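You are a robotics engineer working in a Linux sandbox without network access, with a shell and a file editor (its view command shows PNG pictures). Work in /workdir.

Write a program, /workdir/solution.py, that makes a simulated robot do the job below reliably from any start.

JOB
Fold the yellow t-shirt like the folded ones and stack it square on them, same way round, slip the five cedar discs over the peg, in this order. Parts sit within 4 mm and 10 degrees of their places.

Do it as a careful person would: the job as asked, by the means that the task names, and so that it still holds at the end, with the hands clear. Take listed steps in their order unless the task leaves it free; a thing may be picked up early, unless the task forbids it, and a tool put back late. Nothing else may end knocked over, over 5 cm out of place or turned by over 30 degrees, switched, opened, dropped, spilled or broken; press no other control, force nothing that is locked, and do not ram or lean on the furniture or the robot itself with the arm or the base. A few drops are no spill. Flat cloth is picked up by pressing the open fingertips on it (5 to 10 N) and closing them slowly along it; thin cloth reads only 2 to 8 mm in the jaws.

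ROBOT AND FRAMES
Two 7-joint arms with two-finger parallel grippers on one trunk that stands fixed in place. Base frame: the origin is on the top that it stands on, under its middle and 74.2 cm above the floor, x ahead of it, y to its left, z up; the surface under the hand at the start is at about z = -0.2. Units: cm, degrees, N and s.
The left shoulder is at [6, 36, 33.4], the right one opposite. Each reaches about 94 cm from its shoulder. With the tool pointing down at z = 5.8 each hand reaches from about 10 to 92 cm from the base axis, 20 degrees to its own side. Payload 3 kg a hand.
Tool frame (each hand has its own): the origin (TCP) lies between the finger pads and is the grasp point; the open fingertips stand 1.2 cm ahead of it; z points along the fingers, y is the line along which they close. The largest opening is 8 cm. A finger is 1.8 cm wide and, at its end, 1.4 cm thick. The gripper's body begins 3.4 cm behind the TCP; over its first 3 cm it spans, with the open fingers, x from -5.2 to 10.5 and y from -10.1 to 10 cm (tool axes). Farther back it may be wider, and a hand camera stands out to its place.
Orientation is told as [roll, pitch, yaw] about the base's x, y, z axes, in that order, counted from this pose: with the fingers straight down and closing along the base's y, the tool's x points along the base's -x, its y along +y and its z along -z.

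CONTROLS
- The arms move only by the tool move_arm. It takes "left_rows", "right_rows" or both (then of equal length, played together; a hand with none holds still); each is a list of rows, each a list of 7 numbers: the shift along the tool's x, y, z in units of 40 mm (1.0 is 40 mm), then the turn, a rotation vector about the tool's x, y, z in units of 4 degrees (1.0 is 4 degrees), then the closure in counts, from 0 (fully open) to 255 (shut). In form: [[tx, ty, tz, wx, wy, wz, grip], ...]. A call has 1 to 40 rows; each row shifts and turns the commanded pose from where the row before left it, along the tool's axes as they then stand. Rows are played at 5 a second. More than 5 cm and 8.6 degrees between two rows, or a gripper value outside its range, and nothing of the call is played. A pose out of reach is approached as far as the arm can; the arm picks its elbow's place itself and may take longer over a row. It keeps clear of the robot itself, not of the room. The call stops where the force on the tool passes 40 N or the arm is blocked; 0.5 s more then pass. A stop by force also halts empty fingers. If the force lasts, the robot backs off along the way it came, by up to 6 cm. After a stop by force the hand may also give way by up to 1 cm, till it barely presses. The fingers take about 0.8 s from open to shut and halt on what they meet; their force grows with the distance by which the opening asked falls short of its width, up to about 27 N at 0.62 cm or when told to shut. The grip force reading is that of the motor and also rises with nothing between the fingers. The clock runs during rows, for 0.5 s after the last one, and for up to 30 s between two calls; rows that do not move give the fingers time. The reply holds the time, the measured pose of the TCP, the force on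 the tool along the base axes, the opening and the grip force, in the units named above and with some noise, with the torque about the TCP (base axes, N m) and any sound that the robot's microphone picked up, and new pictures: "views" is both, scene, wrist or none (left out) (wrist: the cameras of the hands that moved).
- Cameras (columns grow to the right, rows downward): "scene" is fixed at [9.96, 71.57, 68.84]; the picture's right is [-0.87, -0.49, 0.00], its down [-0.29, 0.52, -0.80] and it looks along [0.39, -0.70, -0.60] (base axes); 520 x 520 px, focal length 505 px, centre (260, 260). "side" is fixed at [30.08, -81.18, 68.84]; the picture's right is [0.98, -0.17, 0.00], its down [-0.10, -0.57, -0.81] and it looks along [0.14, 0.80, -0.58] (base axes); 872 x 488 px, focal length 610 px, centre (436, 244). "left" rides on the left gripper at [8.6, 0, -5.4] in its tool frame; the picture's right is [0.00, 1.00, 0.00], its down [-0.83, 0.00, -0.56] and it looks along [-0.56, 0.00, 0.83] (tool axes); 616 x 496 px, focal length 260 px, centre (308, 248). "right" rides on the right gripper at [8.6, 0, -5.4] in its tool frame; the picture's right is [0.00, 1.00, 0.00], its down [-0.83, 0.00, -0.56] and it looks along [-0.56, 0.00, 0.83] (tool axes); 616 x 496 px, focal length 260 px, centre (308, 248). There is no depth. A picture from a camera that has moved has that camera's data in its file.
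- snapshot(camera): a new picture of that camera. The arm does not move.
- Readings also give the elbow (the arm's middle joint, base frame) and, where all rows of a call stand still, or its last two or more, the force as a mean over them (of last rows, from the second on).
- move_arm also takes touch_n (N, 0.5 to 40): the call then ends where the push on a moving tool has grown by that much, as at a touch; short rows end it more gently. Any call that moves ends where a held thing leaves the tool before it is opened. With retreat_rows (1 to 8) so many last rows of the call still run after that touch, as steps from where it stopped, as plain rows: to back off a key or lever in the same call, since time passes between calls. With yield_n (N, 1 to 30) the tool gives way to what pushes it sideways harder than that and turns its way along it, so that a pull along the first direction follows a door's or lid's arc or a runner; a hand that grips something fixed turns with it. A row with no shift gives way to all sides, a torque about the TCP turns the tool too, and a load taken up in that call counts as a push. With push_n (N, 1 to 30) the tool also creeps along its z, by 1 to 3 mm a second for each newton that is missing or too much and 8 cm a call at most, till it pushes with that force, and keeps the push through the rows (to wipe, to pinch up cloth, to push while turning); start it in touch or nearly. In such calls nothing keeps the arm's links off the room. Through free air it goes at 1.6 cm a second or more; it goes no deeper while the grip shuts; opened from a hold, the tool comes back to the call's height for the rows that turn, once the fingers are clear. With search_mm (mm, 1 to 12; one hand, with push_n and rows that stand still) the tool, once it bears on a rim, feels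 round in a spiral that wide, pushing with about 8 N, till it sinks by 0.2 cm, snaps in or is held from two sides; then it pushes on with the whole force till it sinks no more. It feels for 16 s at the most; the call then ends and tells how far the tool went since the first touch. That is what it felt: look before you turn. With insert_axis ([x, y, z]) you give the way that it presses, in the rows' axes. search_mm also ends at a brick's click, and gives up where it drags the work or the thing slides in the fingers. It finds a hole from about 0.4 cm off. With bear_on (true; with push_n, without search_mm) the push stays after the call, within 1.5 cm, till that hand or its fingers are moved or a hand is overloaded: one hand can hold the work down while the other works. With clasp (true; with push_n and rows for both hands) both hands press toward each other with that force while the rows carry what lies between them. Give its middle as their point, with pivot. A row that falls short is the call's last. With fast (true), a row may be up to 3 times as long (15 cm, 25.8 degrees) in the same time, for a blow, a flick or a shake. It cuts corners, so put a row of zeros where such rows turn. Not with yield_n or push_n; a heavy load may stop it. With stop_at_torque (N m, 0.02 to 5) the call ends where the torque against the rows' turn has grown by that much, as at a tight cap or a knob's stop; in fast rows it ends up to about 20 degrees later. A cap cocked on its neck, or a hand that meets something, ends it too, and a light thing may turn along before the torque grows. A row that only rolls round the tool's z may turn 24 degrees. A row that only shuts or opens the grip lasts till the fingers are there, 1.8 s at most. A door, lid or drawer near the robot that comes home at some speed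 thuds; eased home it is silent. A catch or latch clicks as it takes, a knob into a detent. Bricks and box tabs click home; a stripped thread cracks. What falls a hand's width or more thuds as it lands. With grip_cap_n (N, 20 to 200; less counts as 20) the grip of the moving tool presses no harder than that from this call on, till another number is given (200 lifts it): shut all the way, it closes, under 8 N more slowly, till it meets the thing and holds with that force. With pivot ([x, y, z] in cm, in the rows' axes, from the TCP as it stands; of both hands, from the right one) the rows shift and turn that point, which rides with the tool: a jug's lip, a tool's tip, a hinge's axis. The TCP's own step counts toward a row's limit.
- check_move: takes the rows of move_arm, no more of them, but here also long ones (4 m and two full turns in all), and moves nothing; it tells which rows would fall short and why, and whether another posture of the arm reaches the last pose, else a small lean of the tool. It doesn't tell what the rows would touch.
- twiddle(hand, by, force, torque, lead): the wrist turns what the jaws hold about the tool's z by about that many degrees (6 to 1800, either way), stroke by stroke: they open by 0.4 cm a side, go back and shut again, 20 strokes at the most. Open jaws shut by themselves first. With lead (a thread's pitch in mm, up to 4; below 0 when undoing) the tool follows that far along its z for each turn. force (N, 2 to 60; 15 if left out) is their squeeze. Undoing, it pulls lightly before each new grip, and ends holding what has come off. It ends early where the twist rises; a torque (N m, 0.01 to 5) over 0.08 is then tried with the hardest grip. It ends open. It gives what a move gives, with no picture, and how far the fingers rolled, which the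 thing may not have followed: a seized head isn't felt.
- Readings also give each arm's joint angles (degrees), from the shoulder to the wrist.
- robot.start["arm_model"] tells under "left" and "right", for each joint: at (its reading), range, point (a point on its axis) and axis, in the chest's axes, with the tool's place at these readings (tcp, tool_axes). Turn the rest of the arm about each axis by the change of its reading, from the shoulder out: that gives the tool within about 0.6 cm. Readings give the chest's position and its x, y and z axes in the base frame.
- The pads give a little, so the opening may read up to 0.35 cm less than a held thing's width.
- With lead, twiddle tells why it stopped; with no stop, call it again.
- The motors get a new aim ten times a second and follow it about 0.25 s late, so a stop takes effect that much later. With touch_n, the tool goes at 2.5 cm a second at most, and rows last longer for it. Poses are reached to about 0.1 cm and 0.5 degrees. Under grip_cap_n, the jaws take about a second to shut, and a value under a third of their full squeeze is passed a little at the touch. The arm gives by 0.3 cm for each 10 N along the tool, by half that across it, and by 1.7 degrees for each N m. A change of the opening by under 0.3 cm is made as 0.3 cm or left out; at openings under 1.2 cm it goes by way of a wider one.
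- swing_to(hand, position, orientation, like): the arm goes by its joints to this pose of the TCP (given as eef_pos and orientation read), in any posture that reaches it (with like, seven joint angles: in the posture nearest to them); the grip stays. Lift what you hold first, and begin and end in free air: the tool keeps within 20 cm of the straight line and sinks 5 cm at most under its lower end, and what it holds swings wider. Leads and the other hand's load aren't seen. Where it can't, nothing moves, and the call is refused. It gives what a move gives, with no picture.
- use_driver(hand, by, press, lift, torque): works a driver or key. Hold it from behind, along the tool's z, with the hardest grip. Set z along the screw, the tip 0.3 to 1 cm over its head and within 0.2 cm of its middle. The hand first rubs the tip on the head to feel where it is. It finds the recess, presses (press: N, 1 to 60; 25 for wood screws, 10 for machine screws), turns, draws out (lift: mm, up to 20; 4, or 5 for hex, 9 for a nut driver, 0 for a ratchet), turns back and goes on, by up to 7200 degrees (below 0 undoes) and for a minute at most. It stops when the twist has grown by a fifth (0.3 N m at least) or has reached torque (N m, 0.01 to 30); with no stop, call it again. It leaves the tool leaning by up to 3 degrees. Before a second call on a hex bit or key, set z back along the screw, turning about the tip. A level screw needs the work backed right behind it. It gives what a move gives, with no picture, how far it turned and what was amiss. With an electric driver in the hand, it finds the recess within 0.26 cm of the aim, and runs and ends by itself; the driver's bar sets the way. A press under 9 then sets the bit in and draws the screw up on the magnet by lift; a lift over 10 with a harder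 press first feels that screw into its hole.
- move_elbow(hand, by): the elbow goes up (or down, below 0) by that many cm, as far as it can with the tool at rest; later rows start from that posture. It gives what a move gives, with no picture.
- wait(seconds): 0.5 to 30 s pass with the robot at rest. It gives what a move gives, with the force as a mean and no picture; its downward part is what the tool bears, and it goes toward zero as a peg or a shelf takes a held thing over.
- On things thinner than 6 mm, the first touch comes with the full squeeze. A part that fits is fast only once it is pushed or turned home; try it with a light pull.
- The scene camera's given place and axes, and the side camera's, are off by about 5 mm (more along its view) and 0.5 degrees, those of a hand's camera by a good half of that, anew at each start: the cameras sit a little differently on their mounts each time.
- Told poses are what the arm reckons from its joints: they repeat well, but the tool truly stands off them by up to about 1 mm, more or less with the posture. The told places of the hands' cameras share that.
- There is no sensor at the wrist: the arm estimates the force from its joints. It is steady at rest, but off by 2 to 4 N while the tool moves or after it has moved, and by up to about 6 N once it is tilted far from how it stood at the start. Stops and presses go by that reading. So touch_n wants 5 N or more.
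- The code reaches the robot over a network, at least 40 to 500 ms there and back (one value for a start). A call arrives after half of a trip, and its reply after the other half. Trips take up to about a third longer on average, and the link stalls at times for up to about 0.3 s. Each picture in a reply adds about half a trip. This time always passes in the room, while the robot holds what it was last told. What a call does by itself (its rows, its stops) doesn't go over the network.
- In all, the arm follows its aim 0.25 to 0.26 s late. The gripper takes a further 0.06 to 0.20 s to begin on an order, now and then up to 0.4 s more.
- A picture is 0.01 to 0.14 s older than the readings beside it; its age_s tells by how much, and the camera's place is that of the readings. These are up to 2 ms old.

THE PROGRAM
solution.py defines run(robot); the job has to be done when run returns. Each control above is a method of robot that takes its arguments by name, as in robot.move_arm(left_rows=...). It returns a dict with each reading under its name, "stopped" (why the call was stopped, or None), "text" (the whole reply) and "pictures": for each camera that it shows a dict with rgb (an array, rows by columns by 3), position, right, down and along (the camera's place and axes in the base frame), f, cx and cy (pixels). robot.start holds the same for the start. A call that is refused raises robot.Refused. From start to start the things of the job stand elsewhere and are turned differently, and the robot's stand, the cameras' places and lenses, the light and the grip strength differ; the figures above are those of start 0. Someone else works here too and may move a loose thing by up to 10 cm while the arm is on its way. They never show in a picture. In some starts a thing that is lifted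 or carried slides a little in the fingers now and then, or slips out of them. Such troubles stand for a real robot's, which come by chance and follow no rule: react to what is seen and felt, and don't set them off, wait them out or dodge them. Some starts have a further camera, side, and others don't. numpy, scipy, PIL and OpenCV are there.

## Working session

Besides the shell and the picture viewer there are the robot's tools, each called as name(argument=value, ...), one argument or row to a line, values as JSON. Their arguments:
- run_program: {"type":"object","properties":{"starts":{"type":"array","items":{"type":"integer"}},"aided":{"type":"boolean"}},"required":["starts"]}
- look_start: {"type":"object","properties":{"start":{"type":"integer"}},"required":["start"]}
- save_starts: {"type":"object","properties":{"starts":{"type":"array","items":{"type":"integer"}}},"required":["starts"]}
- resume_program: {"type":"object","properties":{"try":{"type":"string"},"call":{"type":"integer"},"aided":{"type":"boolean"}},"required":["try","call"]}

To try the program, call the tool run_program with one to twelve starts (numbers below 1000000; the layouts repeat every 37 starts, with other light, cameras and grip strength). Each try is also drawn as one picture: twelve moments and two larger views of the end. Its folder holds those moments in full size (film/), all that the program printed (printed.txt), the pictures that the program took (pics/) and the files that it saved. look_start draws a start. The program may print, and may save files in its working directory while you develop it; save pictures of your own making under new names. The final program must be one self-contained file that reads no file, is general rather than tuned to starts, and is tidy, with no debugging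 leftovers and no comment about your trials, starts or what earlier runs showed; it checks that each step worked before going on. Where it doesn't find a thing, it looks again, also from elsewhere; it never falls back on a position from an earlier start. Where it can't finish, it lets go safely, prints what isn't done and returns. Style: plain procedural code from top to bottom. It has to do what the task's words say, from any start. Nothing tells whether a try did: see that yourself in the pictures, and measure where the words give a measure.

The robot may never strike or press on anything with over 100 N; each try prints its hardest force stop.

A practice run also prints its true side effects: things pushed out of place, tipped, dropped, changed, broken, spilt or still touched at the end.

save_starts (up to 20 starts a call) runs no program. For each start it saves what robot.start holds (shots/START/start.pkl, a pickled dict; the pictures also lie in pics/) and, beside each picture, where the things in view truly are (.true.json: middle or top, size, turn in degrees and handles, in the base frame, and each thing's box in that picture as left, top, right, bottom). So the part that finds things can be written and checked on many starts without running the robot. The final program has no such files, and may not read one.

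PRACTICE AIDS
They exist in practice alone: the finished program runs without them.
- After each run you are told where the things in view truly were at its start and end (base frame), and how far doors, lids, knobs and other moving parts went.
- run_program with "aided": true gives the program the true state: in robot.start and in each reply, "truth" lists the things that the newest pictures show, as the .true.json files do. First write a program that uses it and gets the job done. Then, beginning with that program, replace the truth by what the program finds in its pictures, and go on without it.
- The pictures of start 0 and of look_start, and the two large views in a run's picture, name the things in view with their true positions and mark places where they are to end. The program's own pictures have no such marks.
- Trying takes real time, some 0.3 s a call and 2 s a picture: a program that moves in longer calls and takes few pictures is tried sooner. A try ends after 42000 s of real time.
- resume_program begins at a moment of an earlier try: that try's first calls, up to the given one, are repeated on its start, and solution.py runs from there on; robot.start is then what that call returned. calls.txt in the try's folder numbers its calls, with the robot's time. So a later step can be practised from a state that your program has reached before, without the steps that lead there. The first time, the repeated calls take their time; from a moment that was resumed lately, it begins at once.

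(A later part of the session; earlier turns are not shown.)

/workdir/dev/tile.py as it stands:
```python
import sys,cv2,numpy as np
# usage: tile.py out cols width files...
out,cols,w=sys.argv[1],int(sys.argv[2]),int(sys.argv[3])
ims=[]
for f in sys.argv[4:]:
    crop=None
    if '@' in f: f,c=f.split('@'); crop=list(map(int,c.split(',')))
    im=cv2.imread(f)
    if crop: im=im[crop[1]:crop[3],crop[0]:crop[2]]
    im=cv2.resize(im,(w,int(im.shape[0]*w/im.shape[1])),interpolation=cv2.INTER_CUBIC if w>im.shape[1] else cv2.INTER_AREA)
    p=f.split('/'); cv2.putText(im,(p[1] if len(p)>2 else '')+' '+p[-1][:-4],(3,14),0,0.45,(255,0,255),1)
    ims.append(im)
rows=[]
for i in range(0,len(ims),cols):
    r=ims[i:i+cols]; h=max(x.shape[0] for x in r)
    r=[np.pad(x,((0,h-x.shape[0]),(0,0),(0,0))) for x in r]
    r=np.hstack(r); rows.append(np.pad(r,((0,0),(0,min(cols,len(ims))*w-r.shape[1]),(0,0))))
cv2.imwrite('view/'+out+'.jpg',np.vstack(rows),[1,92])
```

run_program(
  starts=[25,62,99,173,210,247],
  aided=true,
)

```text
start 25: the program ran to its end; ended at 128 s after 60 calls; force stops 0; side effects: gw tee on the floor; picture: runs/009_start25/film.png
truly, at the start (base frame, cm): yellow t-shirt middle [52.3, -33.7, 2.5], its own corners (two of the hem, then the upper outer ends) [[49.7, -35.9, 0.3], [52.4, -35.6, -0.4], [60.8, -39.7, -0.5], [46.3, -25.3, -0.4]], the middle of its top edge [55.8, -30.6, -0.4], 21% lying open; cedar disc middle [21.9, -1.6, 1.0], turned 113.0 degrees; cedar disc middle [22.9, 5.2, 1.0], turned 92.0 degrees; cedar disc middle [22.6, 11.8, 1.0], turned 92.0 degrees; cedar disc middle [19.1, 18.1, 0.9], turned -18.0 degrees; cedar disc middle [22.1, 25.0, 1.0], turned 92.0 degrees; folded green t-shirt middle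 [50.0, 17.9, 3.3], turned 93.0 degrees; folded blue t-shirt middle [50.0, 18.7, 1.2], turned 91.0 degrees; washing board middle [45.9, 18.2, 4.2], turned 92.0 degrees; orange towel middle [55.7, 45.5, 1.9], its own corners [[55.7, 53.5, -0.1], [46.0, 43.2, 0.9], [64.9, 40.8, -0.3], [52.1, 51.4, 4.8]], 24% lying open
truly, at the end (base frame, cm): cedar disc middle [21.9, -1.6, 1.0], turned 113.0 degrees; cedar disc middle [22.9, 5.2, 1.0], turned 92.0 degrees; cedar disc middle [22.6, 11.8, 1.0], turned 92.0 degrees; cedar disc middle [19.1, 18.1, 0.9], turned -18.0 degrees; cedar disc middle [22.1, 25.0, 1.0], turned 92.0 degrees; folded green t-shirt middle [50.0, 17.9, 3.3], turned 93.0 degrees; folded blue t-shirt middle [50.0, 18.7, 1.2], turned 91.0 degrees; washing board middle [45.9, 18.2, 4.2], turned 92.0 degrees; orange towel middle [55.7, 45.5, 1.9], its own corners [[55.7, 53.5, -0.1], [46.0, 43.2, 0.9], [64.9, 40.8, -0.3], [52.1, 51.4, 4.8]], 24% lying open

start 62: the program ran to its end; ended at 125 s after 60 calls; force stops 0; side effects: gw tee on the floor; picture: runs/009_start62/film.png
truly, at the start (base frame, cm): yellow t-shirt middle [52.3, -33.7, 3.0], its own corners (two of the hem, then the upper outer ends) [[49.7, -35.9, 0.8], [52.4, -35.6, 0.1], [60.8, -39.7, 0.1], [46.3, -25.3, 0.1]], the middle of its top edge [55.8, -30.5, 0.1], 21% lying open; cedar disc middle [21.9, -1.6, 1.6], turned 113.0 degrees; cedar disc middle [22.8, 5.2, 1.6], turned 92.0 degrees; cedar disc middle [22.6, 11.8, 1.6], turned 92.0 degrees; cedar disc middle [19.1, 18.1, 1.4], turned -18.0 degrees; cedar disc middle [22.1, 25.0, 1.6], turned 92.0 degrees; folded green t-shirt middle [50.0, 17.9, 3.9], turned 93.0 degrees; folded blue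 t-shirt middle [50.0, 18.7, 1.8], turned 91.0 degrees; washing board middle [45.9, 18.2, 4.8], turned 92.0 degrees; orange towel middle [55.7, 45.5, 2.5], its own corners [[55.7, 53.5, 0.5], [46.0, 43.2, 1.4], [64.9, 40.8, 0.3], [52.1, 51.4, 5.3]], 24% lying open
truly, at the end (base frame, cm): yellow t-shirt middle [77.9, 4.8, -72.0], its own corners (two of the hem, then the upper outer ends) [[63.9, 11.6, -66.5], [79.1, 14.3, -73.1], [98.8, 5.6, -73.9], [68.1, -5.0, -73.9]], the middle of its top edge [86.9, 4.2, -73.9], 35% lying open; cedar disc middle [21.9, -1.6, 1.6], turned 113.0 degrees; cedar disc middle [22.8, 5.2, 1.6], turned 92.0 degrees; cedar disc middle [22.6, 11.8, 1.6], turned 92.0 degrees; cedar disc middle [19.1, 18.1, 1.4], turned -18.0 degrees; cedar disc middle [22.1, 25.0, 1.6], turned 92.0 degrees; folded green t-shirt middle [50.6, 17.1, 3.9], turned 92.0 degrees; folded blue t-shirt middle [50.7, 18.1, 1.8], turned 89.0 degrees; washing board middle [46.6, 17.5, 4.8], turned 91.0 degrees; orange towel middle [55.7, 45.5, 2.5], its own corners [[55.7, 53.5, 0.5], [46.0, 43.2, 1.4], [64.9, 40.8, 0.3], [52.1, 51.4, 5.3]], 24% lying open; cedar board middle [22.6, 11.8, 0.4], turned 92.0 degrees

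start 99: the program ran to its end; ended at 107 s after 59 calls; force stops 0; side effects: none; picture: runs/009_start99/film.png
truly, at the start (base frame, cm): yellow t-shirt middle [52.3, -33.7, 2.5], its own corners (two of the hem, then the upper outer ends) [[49.7, -35.9, 0.3], [52.4, -35.6, -0.4], [60.8, -39.7, -0.5], [46.3, -25.3, -0.4]], the middle of its top edge [55.8, -30.5, -0.4], 21% lying open; cedar disc middle [21.9, -1.6, 1.0], turned 113.0 degrees; cedar disc middle [22.8, 5.2, 1.0], turned 92.0 degrees; cedar disc middle [22.6, 11.8, 1.0], turned 92.0 degrees; cedar disc middle [19.1, 18.1, 0.9], turned -18.0 degrees; cedar disc middle [22.1, 25.0, 1.0], turned 92.0 degrees; folded green t-shirt middle [50.0, 17.9, 3.4], turned 93.0 degrees; folded blue t-shirt middle [50.0, 18.7, 1.2], turned 91.0 degrees; washing board middle [45.9, 18.2, 4.2], turned 92.0 degrees; orange towel middle [55.7, 45.5, 1.9], its own corners [[55.7, 53.5, -0.1], [46.0, 43.2, 0.9], [64.9, 40.8, -0.3], [52.1, 51.4, 4.8]], 24% lying open
truly, at the end (base frame, cm): yellow t-shirt middle [49.1, 15.5, 4.3], its own corners (two of the hem, then the upper outer ends) [[48.1, 28.3, 1.9], [36.0, 21.4, 0.4], [38.0, 6.6, 0.4], [46.4, 16.6, 5.0]], the middle of its top edge [56.1, 4.1, -0.4], 45% lying open; cedar disc middle [21.9, -1.6, 1.0], turned 113.0 degrees; cedar disc middle [22.8, 5.2, 1.0], turned 92.0 degrees; cedar disc middle [22.6, 11.8, 1.0], turned 92.0 degrees; cedar disc middle [19.1, 18.1, 0.9], turned -18.0 degrees; cedar disc middle [22.1, 25.0, 1.0], turned 92.0 degrees; folded green t-shirt middle [49.7, 18.1, 3.4], turned 93.0 degrees; folded blue t-shirt middle [49.9, 18.9, 1.2], turned 90.0 degrees; washing board middle [45.9, 18.2,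 4.2], turned 92.0 degrees; orange towel middle [55.7, 45.5, 1.9], its own corners [[55.7, 53.5, -0.1], [46.0, 43.2, 0.9], [64.9, 40.8, -0.3], [52.1, 51.4, 4.8]], 24% lying open

start 173: the program ran to its end; ended at 116 s after 60 calls; force stops 0; side effects: gw tee on the floor; picture: runs/009_start173/film.png
truly, at the start (base frame, cm): yellow t-shirt middle [52.3, -33.7, 2.9], its own corners (two of the hem, then the upper outer ends) [[49.7, -35.9, 0.7], [52.4, -35.6, 0.0], [60.8, -39.7, 0.0], [46.3, -25.3, 0.0]], the middle of its top edge [55.8, -30.5, 0.0], 21% lying open; cedar disc middle [21.9, -1.6, 1.5], turned 113.0 degrees; cedar disc middle [22.8, 5.2, 1.5], turned 92.0 degrees; cedar disc middle [22.6, 11.8, 1.5], turned 92.0 degrees; cedar disc middle [19.1, 18.1, 1.3], turned -18.0 degrees; cedar disc middle [22.1, 25.0, 1.5], turned 92.0 degrees; folded green t-shirt middle [50.0, 17.9, 3.8], turned 93.0 degrees; folded blue t-shirt middle [50.0, 18.7, 1.7], turned 91.0 degrees; washing board middle [45.9, 18.2, 4.7], turned 92.0 degrees; orange towel middle [55.7, 45.5, 2.4], its own corners [[55.7, 53.5, 0.4], [46.0, 43.2, 1.3], [64.9, 40.8, 0.2], [52.1, 51.4, 5.2]], 24% lying open
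truly, at the end (base frame, cm): yellow t-shirt middle [75.3, -1.6, -72.1], its own corners (two of the hem, then the upper outer ends) [[68.6, 17.0, -70.9], [79.2, 3.5, -74.0], [88.1, -6.0, -73.7], [83.0, -12.4, -73.2]], the middle of its top edge [75.2, -11.0, -73.4], 24% lying open; cedar disc middle [21.9, -1.6, 1.5], turned 113.0 degrees; cedar disc middle [22.8, 5.2, 1.5], turned 92.0 degrees; cedar disc middle [22.6, 11.8, 1.5], turned 92.0 degrees; cedar disc middle [19.1, 18.1, 1.3], turned -18.0 degrees; cedar disc middle [22.1, 25.0, 1.5], turned 92.0 degrees; folded green t-shirt middle [45.2, 18.5, 3.8], turned 97.0 degrees; folded blue t-shirt middle [47.1, 21.7, 1.7], turned 98.0 degrees; washing board middle [45.0, 18.8, 4.7], turned 93.0 degrees; orange towel middle [55.7, 45.5, 2.4], its own corners [[55.7, 53.5, 0.4], [46.0, 43.2, 1.3], [64.9, 40.8, 0.2], [52.1, 51.4, 5.2]], 24% lying open; cedar board middle [22.6, 11.8, 0.3], turned 92.0 degrees

start 210: the program ran to its end; ended at 131 s after 60 calls; force stops 1, the hardest at 40 N; side effects: gw tee on the floor; picture: runs/009_start210/film.png
truly, at the start (base frame, cm): yellow t-shirt middle [52.3, -33.7, 2.1], its own corners (two of the hem, then the upper outer ends) [[49.7, -35.9, -0.1], [52.4, -35.6, -0.8], [60.8, -39.7, -0.8], [46.3, -25.3, -0.8]], the middle of its top edge [55.8, -30.6, -0.8], 21% lying open; cedar disc middle [21.9, -1.6, 0.7], turned 113.0 degrees; cedar disc middle [22.9, 5.2, 0.7], turned 92.0 degrees; cedar disc middle [22.6, 11.8, 0.7], turned 92.0 degrees; cedar disc middle [19.1, 18.1, 0.5], turned -18.0 degrees; cedar disc middle [22.1, 25.0, 0.7], turned 92.0 degrees; folded green t-shirt middle [50.0, 17.9, 3.0], turned 93.0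 degrees; folded blue t-shirt middle [50.0, 18.7, 0.9], turned 91.0 degrees; washing board middle [45.9, 18.2, 3.9], turned 92.0 degrees; orange towel middle [55.7, 45.5, 1.6], its own corners [[55.7, 53.5, -0.4], [46.0, 43.2, 0.5], [64.9, 40.8, -0.6], [52.1, 51.4, 4.4]], 24% lying open
truly, at the end (base frame, cm): cedar disc middle [21.9, -1.6, 0.7], turned 113.0 degrees; cedar disc middle [22.9, 5.2, 0.7], turned 92.0 degrees; cedar disc middle [22.6, 11.8, 0.7], turned 92.0 degrees; cedar disc middle [19.1, 18.1, 0.5], turned -18.0 degrees; cedar disc middle [22.1, 25.0, 0.7], turned 92.0 degrees; folded green t-shirt middle [50.3, 18.8, 3.0], turned 90.0 degrees; folded blue t-shirt middle [49.9, 18.4, 0.9], turned 90.0 degrees; washing board middle [45.7, 17.9, 3.9], turned 92.0 degrees; orange towel middle [55.7, 45.5, 1.6], its own corners [[55.7, 53.5, -0.4], [46.0, 43.2, 0.5], [64.9, 40.8, -0.6], [52.1, 51.4, 4.4]], 24% lying open

start 247: the program ran to its end; ended at 117 s after 59 calls; force stops 0; side effects: none; picture: runs/009_start247/film.png
truly, at the start (base frame, cm): yellow t-shirt middle [52.3, -33.7, 2.7], its own corners (two of the hem, then the upper outer ends) [[49.7, -35.9, 0.5], [52.4, -35.6, -0.2], [60.8, -39.7, -0.2], [46.3, -25.3, -0.2]], the middle of its top edge [55.8, -30.6, -0.2], 21% lying open; cedar disc middle [21.9, -1.6, 1.3], turned 113.0 degrees; cedar disc middle [22.9, 5.2, 1.3], turned 92.0 degrees; cedar disc middle [22.6, 11.8, 1.3], turned 92.0 degrees; cedar disc middle [19.1, 18.1, 1.1], turned -18.0 degrees; cedar disc middle [22.1, 25.0, 1.3], turned 92.0 degrees; folded green t-shirt middle [50.0, 17.9, 3.6], turned 93.0 degrees; folded blue t-shirt middle [50.0, 18.7, 1.5], turned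 91.0 degrees; washing board middle [45.9, 18.2, 4.5], turned 92.0 degrees; orange towel middle [55.7, 45.5, 2.2], its own corners [[55.7, 53.5, 0.2], [46.0, 43.2, 1.1], [64.9, 40.8, 0.0], [52.1, 51.4, 5.0]], 24% lying open; cedar board middle [22.6, 11.8, 0.1], turned 92.0 degrees
truly, at the end (base frame, cm): yellow t-shirt middle [48.6, 14.5, 4.3], its own corners (two of the hem, then the upper outer ends) [[46.4, 33.2, 0.7], [38.6, 12.4, 3.3], [38.6, 3.6, -0.2], [48.4, 19.3, 4.7]], the middle of its top edge [55.5, 6.5, 0.9], 45% lying open; cedar disc middle [21.9, -1.6, 1.3], turned 113.0 degrees; cedar disc middle [22.9, 5.2, 1.3], turned 92.0 degrees; cedar disc middle [22.6, 11.8, 1.3], turned 92.0 degrees; cedar disc middle [19.1, 18.1, 1.1], turned -18.0 degrees; cedar disc middle [22.1, 25.0, 1.3], turned 92.0 degrees; folded green t-shirt middle [49.8, 17.9, 3.6], turned 93.0 degrees; folded blue t-shirt middle [50.0, 18.7, 1.5], turned 91.0 degrees; washing board middle [45.9, 18.2, 4.5], turned 92.0 degrees; orange towel middle [55.7, 45.5, 2.2], its own corners [[55.7, 53.5, 0.2], [46.0, 43.2, 1.1], [64.9, 40.8, 0.0], [52.1, 51.4, 5.0]], 24% lying open; cedar board middle [22.6, 11.8, 0.1], turned 92.0 degrees
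```

```bash
cd /workdir; cat runs/009_start25/log.txt | sed -e 's/ F\[[^]]*\]//g' | cut -c1-260; grep -h "SHORT\|remark" runs/009_start{62,99,173,210,247}/log.txt | grep -v "as was asked" | cut -c1-200; python3 dev/tile.py a 4 480 $(for s in 25 62 99 173 210 247; do ls runs/009_start$s/o0[1-4]*.png; done)
```

```text
elbow [4.41, -33.52, 65.9] [-23.9, -18.6, 11.3, 143.3, 4.6, 54.8, -45.8] 2.4
pinch t=11.9 wall=53 l [46.9, -26.1, 1.1, -44.7, -14.2, 14.6] E[26.0, 13.0, 44.0] gap 0.26/20 | r [60.7, -39.5, 1.2, 135.2, 13.8, -14.1] E[32.0, -42.0, 53.0] gap 0.49/18 |
   remark: ["stopped in row 2 (right hand): the force on the tool changed by as much as was asked; the commanded pose now lies on the row's lin"] 
   first open 0.61 top 3.1 [[13.4, -36.0], [5.2, -62.3], [-11.7, -62.5], [-11.7, -18.3], [-0.9, -40.3]]
pinch t=39.6 wall=251 l [37.2, -6.9, 1.3, -26.8, -17.9, 9.2] E[14.0, 12.0, 54.0] gap 0.73/4 | r [59.0, -17.8, 1.1, 152.9, 17.6, -8.8] E[34.0, -43.0, 48.0] gap 0.40/28 |
   remark: ['stopped in row 3 (left hand): the held thing left the tool; the commanded pose is now the measured one'] 
stretch 37.2 t=57.8 wall=369 l [61.6, -2.2, 44.4, -88.0, -0.7, 14.9] E[18.0, 23.0, 61.0] gap 0.00/16 | r [62.9, -40.2, 44.4, 92.1, 0.6, -14.9] E[16.0, -39.0, 64.0] gap 0.40/27 |
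   SHORT by 58.4 {'left': ([33.7, -3.6, 1.9, -88.0, -0.5, 15.0], [73.1, -2.1, 43.5, -88.2, -0.4, 15.2], [-144.9, -55.2, 143.4, 24.1, 44.6, 98.5, -64.9]), 'right': ([35.0, -40.8, 1.9, 92.0, 0.5, -15.0], [75.8, -39.5, 43.6, 92.1, 0.4, -15.2], [-35.7, 37.5, 47.5,
   SHORT by 7.6 {'left': ([73.0, -0.0, 51.2, -88.2, -0.4, 15.2], [73.0, -1.9, 43.8, -88.2, -0.4, 15.2], [-145.9, -54.9, 146.0, 23.4, 42.5, 98.8, -64.5]), 'right': ([75.8, -41.6, 51.3, 92.1, 0.4, -15.2], [75.9, -40.5, 47.4, 92.1, 0.4, -15.2], [-31.0, 41.0, 46.2
   second open 0.2 top -66.4 [[32.1, -49.2], [28.1, -65.7], [28.3, -50.0], [39.6, -59.4], [18.3, -57.7]]
   SHORT by 12.4 {'left': ([41.3, -49.6, 13.2, 3.2, -10.0, -0.6], [42.0, -37.4, 15.7, -4.4, -8.4, -0.4], [65.8, 71.4, -0.4, 30.6, -7.7, 75.1, 63.1]), 'right': ([77.3, -47.6, 13.2, 183.2, 10.0, 0.6], [75.1, -45.4, 15.4, 167.1, 12.0, 0.4], [-38.1, 56.1, 47.5, 73
   SHORT by 18.8 {'left': ([41.3, -49.6, 1.2, 3.2, -10.0, -0.6], [41.9, -37.4, 15.5, -4.4, -8.4, -0.4], [65.8, 71.5, -0.4, 30.6, -7.8, 74.9, 63.1]), 'right': ([77.3, -47.6, 1.2, 183.2, 10.0, 0.6], [75.6, -45.8, 12.7, 170.1, 11.3, 0.6], [-37.6, 58.6, 46.3, 73.1
pinch t=76.7 wall=407 l [42.1, -37.4, 14.2, -4.4, -8.4, -0.4] E[20.0, 6.0, 34.0] gap 0.00/21 | r [75.4, -45.8, 11.7, 170.0, 11.5, 0.5] E[33.0, -50.0, 45.0] gap 0.00/20 |
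   SHORT by 15.9 {'left': ([40.4, -34.6, 18.4, 3.2, -10.0, -0.6], [42.1, -37.4, 14.1, -4.4, -8.4, -0.4], [66.2, 72.8, -2.1, 30.4, -6.0, 73.9, 62.8]), 'right': ([76.5, -32.6, 18.4, 183.2, 10.0, 0.6], [75.9, -45.8, 9.5, 173.8, 11.2, 0.5], [-42.2, 68.6, 57.5, 70.
   SHORT by 18.5 {'left': ([41.3, -49.6, 1.6, 3.2, -8.6, -25.5], [40.6, -36.4, 14.6, 3.3, -9.7, -4.8], [68.6, 68.2, -4.4, 37.6, -7.0, 74.9, 72.1]), 'right': ([77.3, -47.6, 1.6, 183.2, 11.4, -24.4], [76.6, -34.7, 14.1, 183.2, 10.2, -4.2], [-39.2, 70.1, 67.4, 71
dfold t=81.0 wall=411 l [40.6, -36.4, 14.6, 3.3, -9.7, -4.8] E[18.0, 6.0, 37.0] gap 0.00/22 | r [76.6, -34.7, 14.1, 183.2, 10.2, -4.2] E[35.0, -50.0, 41.0] gap 0.00/21 |
   SHORT by 7.9 {'left': ([39.2, -37.1, 22.4, 3.3, -9.7, -4.8], [40.5, -36.4, 14.6, 3.3, -9.7, -4.8], [68.6, 68.2, -4.4, 37.4, -7.0, 75.1, 72.1]), 'right': ([78.0, -35.3, 22.1, 183.2, 10.2, -4.2], [77.3, -35.0, 18.2, 183.2, 10.1, -4.3], [-37.9, 67.6, 68.2, 68.
   d1 open 0.2 top -66.4 [[32.1, -49.2], [28.1, -65.7], [28.3, -50.0], [39.6, -59.4], [18.3, -57.7]]
pinch t=95.2 wall=421 l [40.3, -30.8, 0.8, 3.2, -10.0, -0.5] E[18.0, 7.0, 41.0] gap 0.00/22 | r [76.2, -28.9, 0.4, 183.2, 10.1, 0.4] E[37.0, -45.0, 35.0] gap 0.00/22 |
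   SHORT by 11.5 {'left': ([41.1, -45.8, 18.4, 3.2, -10.0, -0.6], [40.7, -38.1, 9.9, 3.2, -10.0, -0.8], [68.5, 79.1, -5.8, 25.3, -4.0, 72.6, 71.9]), 'right': ([77.1, -43.8, 18.4, 183.2, 10.0, 0.6], [76.7, -38.4, 12.6, 183.2, 9.8, 0.3], [-39.5, 69.0, 63.8, 71.8
   SHORT by 16.4 {'left': ([40.2, -30.8, 1.6, 3.2, -11.4, 24.4], [40.7, -38.1, 9.9, 3.2, -10.0, -0.8], [68.5, 79.4, -5.8, 24.7, -4.0, 72.9, 71.9]), 'right': ([76.3, -28.8, 1.6, 183.2, 8.6, 25.5], [76.8, -39.9, 13.7, 183.2, 9.8, 0.3], [-40.4, 68.2, 63.9, 71.2, 
dfold t=98.5 wall=424 l [40.7, -38.1, 9.9, 3.2, -10.0, -0.8] E[19.0, 6.0, 31.0] gap 0.00/22 | r [76.8, -39.9, 13.7, 183.2, 9.8, 0.3] E[34.0, -50.0, 42.0] gap 0.00/22 |
   remark: ['stopped in row 2 (left hand): the arm was blocked (arm near the other arm); the commanded pose is now the measured one'] 
   d2 open 0.2 top -66.4 [[32.1, -49.2], [28.1, -65.7], [28.3, -50.0], [39.6, -59.4], [18.3, -57.7]]
cross heading 93.1529370077753
   SHORT by 10.2 {'left': ([60.1, -31.6, 1.4, -86.8, -1.1, 20.0], [59.9, -30.8, 11.6, -86.6, -1.1, 19.9], [53.6, 79.2, -16.6, 27.3, 31.9, 60.3, -46.7]), 'right': ([60.9, -46.6, 1.4, 93.2, 1.1, -20.0], [61.0, -46.5, 9.4, 93.3, 1.3, -20.2], [-66.7, 42.2, 52.1, 1
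pinch t=112.5 wall=433 l [59.8, -30.8, 11.2, -86.6, -1.2, 19.9] E[27.0, 11.0, 31.0] gap 3.00/0 | r [60.9, -46.4, 9.1, 93.3, 1.4, -20.2] E[22.0, -56.0, 53.0] gap 3.04/0 |
   SHORT by 61.8 {'left': ([39.7, 25.0, 36.3, -88.0, -0.7, 20.0], [59.8, -31.0, 21.0, -86.6, -1.3, 20.0], [51.9, 71.1, -10.6, 27.9, 23.9, 66.3, -43.5]), 'right': ([40.2, 10.0, 36.3, 92.0, 0.7, -20.0], [61.0, -46.5, 22.2, 93.3, 1.0, -20.0], [-78.3, 30.0, 67.0, 
   stack open 0.2 top -66.4 [[32.1, -49.2], [28.1, -65.7], [28.3, -50.0], [39.6, -59.4], [18.3, -57.7]]
   SHORT by 58.3 {'left': ([33.7, -5.8, 2.5, -88.0, -0.5, 15.0], [71.7, -4.1, 44.3, -88.2, -0.6, 15.1], [-142.5, -54.2, 143.0, 25.1, 44.2, 98.2, -63.2]), 'right': ([34.9, -38.7, 2.5, 92.0, 0.5, -15.0]
   SHORT by 7.7 {'left': ([71.7, -2.0, 52.0, -87.8, -0.7, 15.0], [71.7, -4.0, 44.6, -87.8, -0.7, 15.1], [-141.6, -52.5, 143.6, 27.9, 42.8, 97.2, -63.4]), 'right': ([75.7, -39.4, 51.8, 91.8, 0.7, -14.6
   SHORT by 42.3 {'left': ([77.2, 20.5, 13.8, -29.6, -8.7, 4.9], [57.2, 34.8, 27.2, -47.9, -3.2, 1.8], [-105.7, 11.3, 107.7, 132.7, -12.2, 48.1, -37.8]), 'right': ([108.6, 2.7, 13.8, 150.4, 8.7, -4.9]
   SHORT by 48.0 {'left': ([77.2, 20.5, 1.8, -29.6, -8.7, 4.9], [58.8, 33.7, 25.0, -45.8, -3.6, 1.8], [-99.5, -5.9, 101.2, 131.0, 10.7, 44.7, -51.3]), 'right': ([108.6, 2.7, 1.8, 150.4, 8.7, -4.9], [7
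   SHORT by 49.6 {'left': ([41.2, 0.7, 40.0, -108.0, 3.1, 9.5], [60.5, 32.5, 24.1, -44.6, -4.2, 2.3], [-107.0, -13.2, 109.2, 128.2, 20.8, 44.9, -56.0]), 'right': ([30.1, -33.6, 40.0, 72.0, -3.1, -9.5]
   SHORT by 31.8 {'left': ([64.0, -6.7, 2.2, -108.0, 26.9, 1.8], [42.1, 0.4, 24.1, -108.0, 4.2, 9.1], [-67.5, 3.4, 110.1, 135.6, 9.3, 42.8, -72.1]), 'right': ([52.9, -41.1, 2.2, 72.0, 20.7, -17.2], [3
   SHORT by 7.1 {'left': ([43.5, 1.4, 9.5, -108.0, -21.1, 16.9], [44.8, 0.2, 5.6, -108.1, -20.8, 17.1], [15.4, 30.8, 18.1, 126.3, -119.3, 5.1, 39.3]), 'right': ([31.6, -35.5, 9.5, 71.9, -26.9, -1.5], 
   SHORT by 47.8 {'left': ([45.0, 43.2, 35.0, -58.0, 0.0, 0.0], [44.8, 0.3, 13.9, -108.0, -20.8, 17.1], [20.4, 15.8, 11.8, 138.0, -78.1, -0.6, 1.3]), 'right': ([52.2, -23.6, 39.1, 2.0, 29.2, 1.0], [35
   SHORT by 10.9 {'left': ([76.8, -6.7, 34.4, -88.0, -0.7, 20.0], [72.0, -6.9, 43.7, -88.1, -0.9, 20.0], [17.1, 55.6, 41.4, 27.3, -18.3, 90.1, -51.2]), 'right': ([77.6, -30.7, 34.4, 92.0, 0.7, -20.0],
   SHORT by 53.3 {'left': ([45.0, 43.2, 35.0, -58.0, 0.0, 0.0], [29.6, -4.6, 16.9, -86.6, -0.4, 9.7], [9.9, 0.8, 49.7, 148.7, 10.4, 22.6, -36.4]), 'right': ([52.2, -23.6, 39.1, 2.0, 29.2, 1.0], [30.2,
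   SHORT by 42.1 {'left': ([32.9, -11.2, 13.2, -6.9, -9.9, 1.2], [30.3, -5.9, 16.2, -70.9, -2.2, 7.9], [19.2, 4.9, 39.7, 145.8, -2.5, 22.5, -10.0]), 'right': ([68.8, -15.5, 13.2, 173.1, 9.9, -1.2], [3
   SHORT by 42.2 {'left': ([32.9, -11.2, 1.2, -6.9, -9.9, 1.2], [30.5, -6.4, 14.9, -64.8, -3.1, 7.1], [21.8, 8.1, 36.5, 144.6, -10.0, 21.5, 2.0]), 'right': ([68.8, -15.5, 1.2, 173.1, 9.9, -1.2], [31.4
   SHORT by 28.9 {'left': ([41.2, 0.7, 39.4, -108.0, 3.1, 9.5], [30.8, -7.0, 13.8, -59.3, -3.6, 6.7], [25.1, 10.7, 32.9, 143.2, -14.7, 20.9, 11.2]), 'right': ([30.1, -33.6, 39.4, 72.0, -3.1, -9.5], [3
   SHORT by 34.6 {'left': ([64.0, -6.7, 1.6, -108.0, 26.9, 1.8], [32.4, -5.8, 15.5, -67.3, -2.2, 7.3], [18.9, 7.9, 37.3, 143.5, -6.3, 23.0, -5.9]), 'right': ([52.9, -41.1, 1.6, 72.0, 20.7, -17.2], [32
   SHORT by 7.7 {'left': ([32.1, -4.8, 23.5, -67.0, -2.3, 7.3], [32.2, -5.3, 19.4, -67.0, -2.3, 7.3], [17.1, 0.0, 40.3, 143.9, 4.2, 28.8, -13.1]), 'right': ([31.9, -33.4, 19.4, 92.3, -0.3, -8.7], [31.
   SHORT by 43.9 {'left': ([45.0, 43.2, 35.0, -58.0, 0.0, 0.0], [34.3, 2.6, 22.1, -65.6, -2.0, 6.0], [16.1, -13.2, 34.5, 150.9, 17.0, 35.3, -28.9]), 'right': ([52.2, -23.6, 39.1, 2.0, 29.2, 1.0], [32.
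   SHORT by 6.7 {'left': ([43.7, 1.4, 9.0, -108.5, -21.2, 17.4], [45.0, 0.2, 5.2, -108.4, -20.9, 17.4], [53.9, 30.5, -13.9, 142.9, -15.0, -20.7, -49.5]), 'right': ([31.5, -35.6, 9.0, 72.2, -26.7, -1.7
   SHORT by 48.1 {'left': ([45.0, 43.2, 35.0, -58.0, 0.0, 0.0], [45.0, 0.2, 13.4, -108.2, -20.8, 17.3], [51.5, 15.1, -12.1, 146.8, -17.7, -9.1, -49.5]), 'right': ([52.2, -23.6, 39.1, 2.0, 29.2, 1.0], 
   SHORT by 58.2 {'left': ([33.8, -6.5, 2.4, -88.0, -0.5, 15.0], [71.3, -5.0, 44.2, -88.3, -0.8, 14.9], [-141.8, -54.1, 144.0, 25.3, 42.9, 97.6, -62.6]), 'right': ([34.9, -38.0, 2.4, 92.0, 0.5, -15.0]
   SHORT by 7.6 {'left': ([71.3, -2.9, 51.9, -88.4, -0.7, 14.8], [71.3, -4.8, 44.6, -88.3, -0.8, 14.9], [-142.8, -54.3, 145.5, 23.8, 41.9, 98.2, -62.1]), 'right': ([75.8, -38.6, 51.7, 92.1, 0.6, -14.8
   SHORT by 3.0 {'left': ([83.4, 9.6, 1.7, -86.5, -0.6, 10.0], [83.2, 9.7, 4.7, -86.4, -1.0, 10.5], [5.9, 87.0, 43.9, 26.0, -36.2, 69.5, -65.1]), 'right': ([85.6, -26.4, 1.7, 93.5, 0.6, -10.0], [85.4,
   SHORT by 9.4 {'left': ([83.4, 9.6, 2.1, -86.5, 24.3, 11.5], [76.7, 9.2, 8.8, -86.5, 17.7, 11.0], [2.9, 80.8, 46.9, 31.9, -30.2, 88.8, -62.5]), 'right': ([85.6, -26.4, 2.1, 93.5, 25.6, -8.5], [78.9,
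   SHORT by 7.7 {'left': ([79.1, 10.7, 16.2, -86.6, 17.7, 10.9], [76.7, 9.3, 9.1, -86.5, 18.0, 10.9], [5.5, 82.4, 45.1, 26.1, -28.5, 91.5, -63.9]), 'right': ([81.6, -28.0, 15.8, 93.6, 19.8, -8.8], [79
   SHORT by 1.1 {'left': ([61.0, 9.5, 10.2, -86.7, -25.2, 9.0], [61.1, 9.6, 9.1, -86.4, -25.8, 8.4], [14.6, 30.8, 3.4, 121.6, -70.7, 1.4, 1.2]), 'right': ([63.7, -29.0, 9.5, 93.6, -24.7, -11.6], [63.5
   SHORT by 12.8 {'left': ([67.5, -7.7, 13.9, 3.5, -20.0, -1.2], [63.2, 2.6, 18.1, -8.6, -15.8, -1.3], [-6.0, 32.3, 40.8, 108.9, -47.1, 41.1, 54.3]), 'right': ([82.5, -6.8, 13.9, 183.5, 20.0, 1.2], [7
   SHORT by 21.1 {'left': ([67.5, -7.7, 1.9, 3.5, -20.0, -1.2], [63.8, 1.1, 15.8, -6.9, -16.6, -1.2], [-2.3, 36.0, 37.9, 106.0, -50.3, 40.1, 58.8]), 'right': ([82.5, -6.8, 1.9, 183.5, 20.0, 1.2], [73.
   SHORT by 43.3 {'left': ([39.7, 25.0, 36.8, -88.0, -0.7, 20.0], [64.6, -0.2, 17.2, -5.4, -16.9, -1.0], [-0.6, 36.5, 37.9, 102.9, -48.8, 42.1, 59.2]), 'right': ([40.2, 10.0, 36.8, 92.0, 0.7, -20.0], 
   SHORT by 58.3 {'left': ([33.7, -4.8, 1.6, -88.0, -0.5, 15.0], [72.7, -3.3, 43.2, -88.0, -0.6, 15.2], [-144.2, -55.7, 143.6, 23.7, 44.4, 97.9, -63.7]), 'right': ([34.9, -39.6, 1.6, 92.0, 0.5, -15.0]
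   SHORT by 7.7 {'left': ([72.6, -1.2, 51.0, -88.0, -0.6, 15.2], [72.6, -3.1, 43.6, -88.0, -0.6, 15.2], [-142.6, -53.5, 143.3, 27.8, 43.6, 96.8, -64.8]), 'right': ([75.8, -40.3, 50.9, 92.0, 0.4, -15.1
   remark: ['stopped in row 3 (left hand): the force on the tool passed its limit at 40 N (the readings are from after the stop); the commanded'] 
   SHORT by 5.9 {'left': ([74.2, -11.6, 39.1, -108.0, 3.1, 9.5], [70.1, -9.0, 35.8, -98.3, 1.8, 9.0], [-136.2, -63.0, 130.8, 23.7, 52.4, 98.1, -71.1]), 'right': ([63.1, -46.0, 39.1, 72.0, -3.1, -9.5],
   SHORT by 44.3 {'left': ([45.7, -2.3, 1.3, -108.0, -20.7, 17.2], [70.3, -9.0, 35.6, -98.3, 1.8, 9.2], [-135.9, -62.9, 130.9, 24.5, 52.3, 97.5, -71.4]), 'right': ([34.5, -36.7, 1.3, 72.0, -26.9, -1.8
   SHORT by 7.0 {'left': ([70.5, -7.7, 43.5, -98.3, 1.8, 9.2], [70.1, -8.7, 36.5, -98.4, 2.0, 9.5], [-135.6, -61.0, 132.8, 26.3, 50.2, 97.5, -71.7]), 'right': ([63.3, -45.8, 41.6, 75.9, -2.4, -9.5], [
   SHORT by 7.0 {'left': ([66.7, -7.7, 9.0, -108.1, 26.8, 1.7], [63.4, -7.9, 2.8, -108.0, 26.6, 1.9], [-137.0, -85.1, 141.2, 27.5, 53.5, 97.0, -83.6]), 'right': ([55.2, -44.8, 8.6, 72.2, 20.7, -17.1],
   SHORT by 6.3 {'left': ([55.7, -26.4, 13.1, -198.0, 19.0, -6.2], [55.1, -20.4, 15.1, -185.6, 17.4, -5.3], [37.7, 73.4, 30.6, 28.9, -19.1, 96.3, -133.6]), 'right': ([41.4, -21.8, 13.1, -18.0, -19.0, 
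   SHORT by 14.9 {'left': ([55.7, -26.4, 1.1, -198.0, 19.0, -6.2], [55.0, -20.5, 14.7, -186.0, 17.3, -5.4], [38.4, 74.4, 30.1, 27.3, -19.0, 96.7, -134.3]), 'right': ([41.4, -21.8, 1.1, -18.0, -19.0, 6
   SHORT by 52.5 {'left': ([39.7, 25.0, 36.0, -88.0, -0.7, 20.0], [54.6, -20.7, 14.8, -187.1, 17.4, -5.6], [38.6, 73.7, 29.6, 28.4, -18.4, 96.4, -134.9]), 'right': ([40.2, 10.0, 36.0, 92.0, 0.7, -20.0
   SHORT by 10.7 {'left': ([76.8, -6.9, 34.7, -88.0, -0.7, 20.0], [71.8, -6.9, 43.8, -87.9, -0.6, 20.0], [15.5, 57.8, 51.9, 26.0, -27.8, 91.7, -49.3]), 'right': ([77.6, -30.6, 34.7, 92.0, 0.7, -20.0],
   SHORT by 53.2 {'left': ([45.0, 43.2, 35.0, -58.0, 0.0, 0.0], [29.6, -4.4, 17.0, -86.4, -0.7, 9.5], [-30.9, 11.9, 86.5, 148.6, -17.8, 23.4, -15.8]), 'right': ([52.2, -23.6, 39.1, 2.0, 29.2, 1.0], [2
   SHORT by 42.2 {'left': ([33.4, -12.3, 13.5, -7.4, -9.9, 1.3], [30.4, -6.1, 16.3, -70.9, -2.1, 8.0], [-11.5, 11.4, 68.2, 144.9, -19.5, 24.1, 1.9]), 'right': ([69.2, -17.0, 13.5, 172.6, 9.9, -1.3], [
   SHORT by 42.2 {'left': ([33.4, -12.3, 1.5, -7.4, -9.9, 1.3], [30.7, -6.6, 15.0, -64.9, -2.9, 7.2], [-2.3, 13.9, 58.7, 143.2, -25.6, 23.8, 12.8]), 'right': ([69.2, -17.0, 1.5, 172.6, 9.9, -1.3], [31
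   SHORT by 29.7 {'left': ([41.2, 0.7, 39.7, -108.0, 3.1, 9.5], [30.9, -7.2, 14.8, -59.1, -3.8, 6.5], [2.1, 14.4, 54.7, 141.6, -27.3, 24.8, 20.4]), 'right': ([30.1, -33.6, 39.7, 72.0, -3.1, -9.5], [32
   SHORT by 34.7 {'left': ([64.0, -6.7, 1.9, -108.0, 26.9, 1.8], [32.5, -6.0, 16.3, -66.9, -2.4, 6.9], [-7.5, 12.5, 62.5, 142.2, -20.5, 26.3, 4.8]), 'right': ([52.9, -41.1, 1.9, 72.0, 20.7, -17.2], [3
   SHORT by 7.7 {'left': ([32.1, -5.0, 24.2, -66.7, -2.5, 6.9], [32.4, -5.6, 20.3, -66.8, -2.4, 7.1], [-22.0, -3.2, 79.8, 142.9, 9.4, 30.6, -16.6]), 'right': ([31.9, -33.5, 19.0, 93.2, -0.4, -8.7], [3
   SHORT by 44.2 {'left': ([45.0, 43.2, 35.0, -58.0, 0.0, 0.0], [34.2, 2.1, 22.7, -65.7, -2.4, 6.2], [-5.9, -20.0, 57.6, 149.2, 30.6, 39.4, -38.2]), 'right': ([52.2, -23.6, 39.1, 2.0, 29.2, 1.0], [32.
   SHORT by 7.0 {'left': ([43.7, 1.4, 9.3, -108.1, -21.0, 17.3], [44.8, 0.3, 5.4, -108.2, -20.8, 17.4], [69.7, 35.2, -35.6, 138.7, -47.3, -24.3, -14.9]), 'right': ([31.5, -35.5, 9.3, 71.9, -26.7, -1.7
   SHORT by 48.0 {'left': ([45.0, 43.2, 35.0, -58.0, 0.0, 0.0], [44.8, 0.2, 13.6, -108.2, -20.8, 17.3], [45.3, 15.6, -12.4, 141.3, -59.5, -6.8, -13.3]), 'right': ([52.2, -23.6, 39.1, 2.0, 29.2, 1.0], 
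```

View /workdir/view/a.jpg

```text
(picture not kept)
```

```bash
cd /workdir; ls; wc -l dev/*
```

```text
dev
pics
runs
shots
solution.py
start0
view
   24 dev/e1.py
   28 dev/e2.py
   64 dev/e3.py
   35 dev/e4.py
   39 dev/e5.py
   81 dev/e6.py
    9 dev/fk.py
   16 dev/geo.py
  117 dev/lib0.py
  219 dev/lib1.py
   10 dev/mont.py
   12 dev/ov.py
   13 dev/ov2.py
   23 dev/t.py
   18 dev/tile.py
  708 total
```

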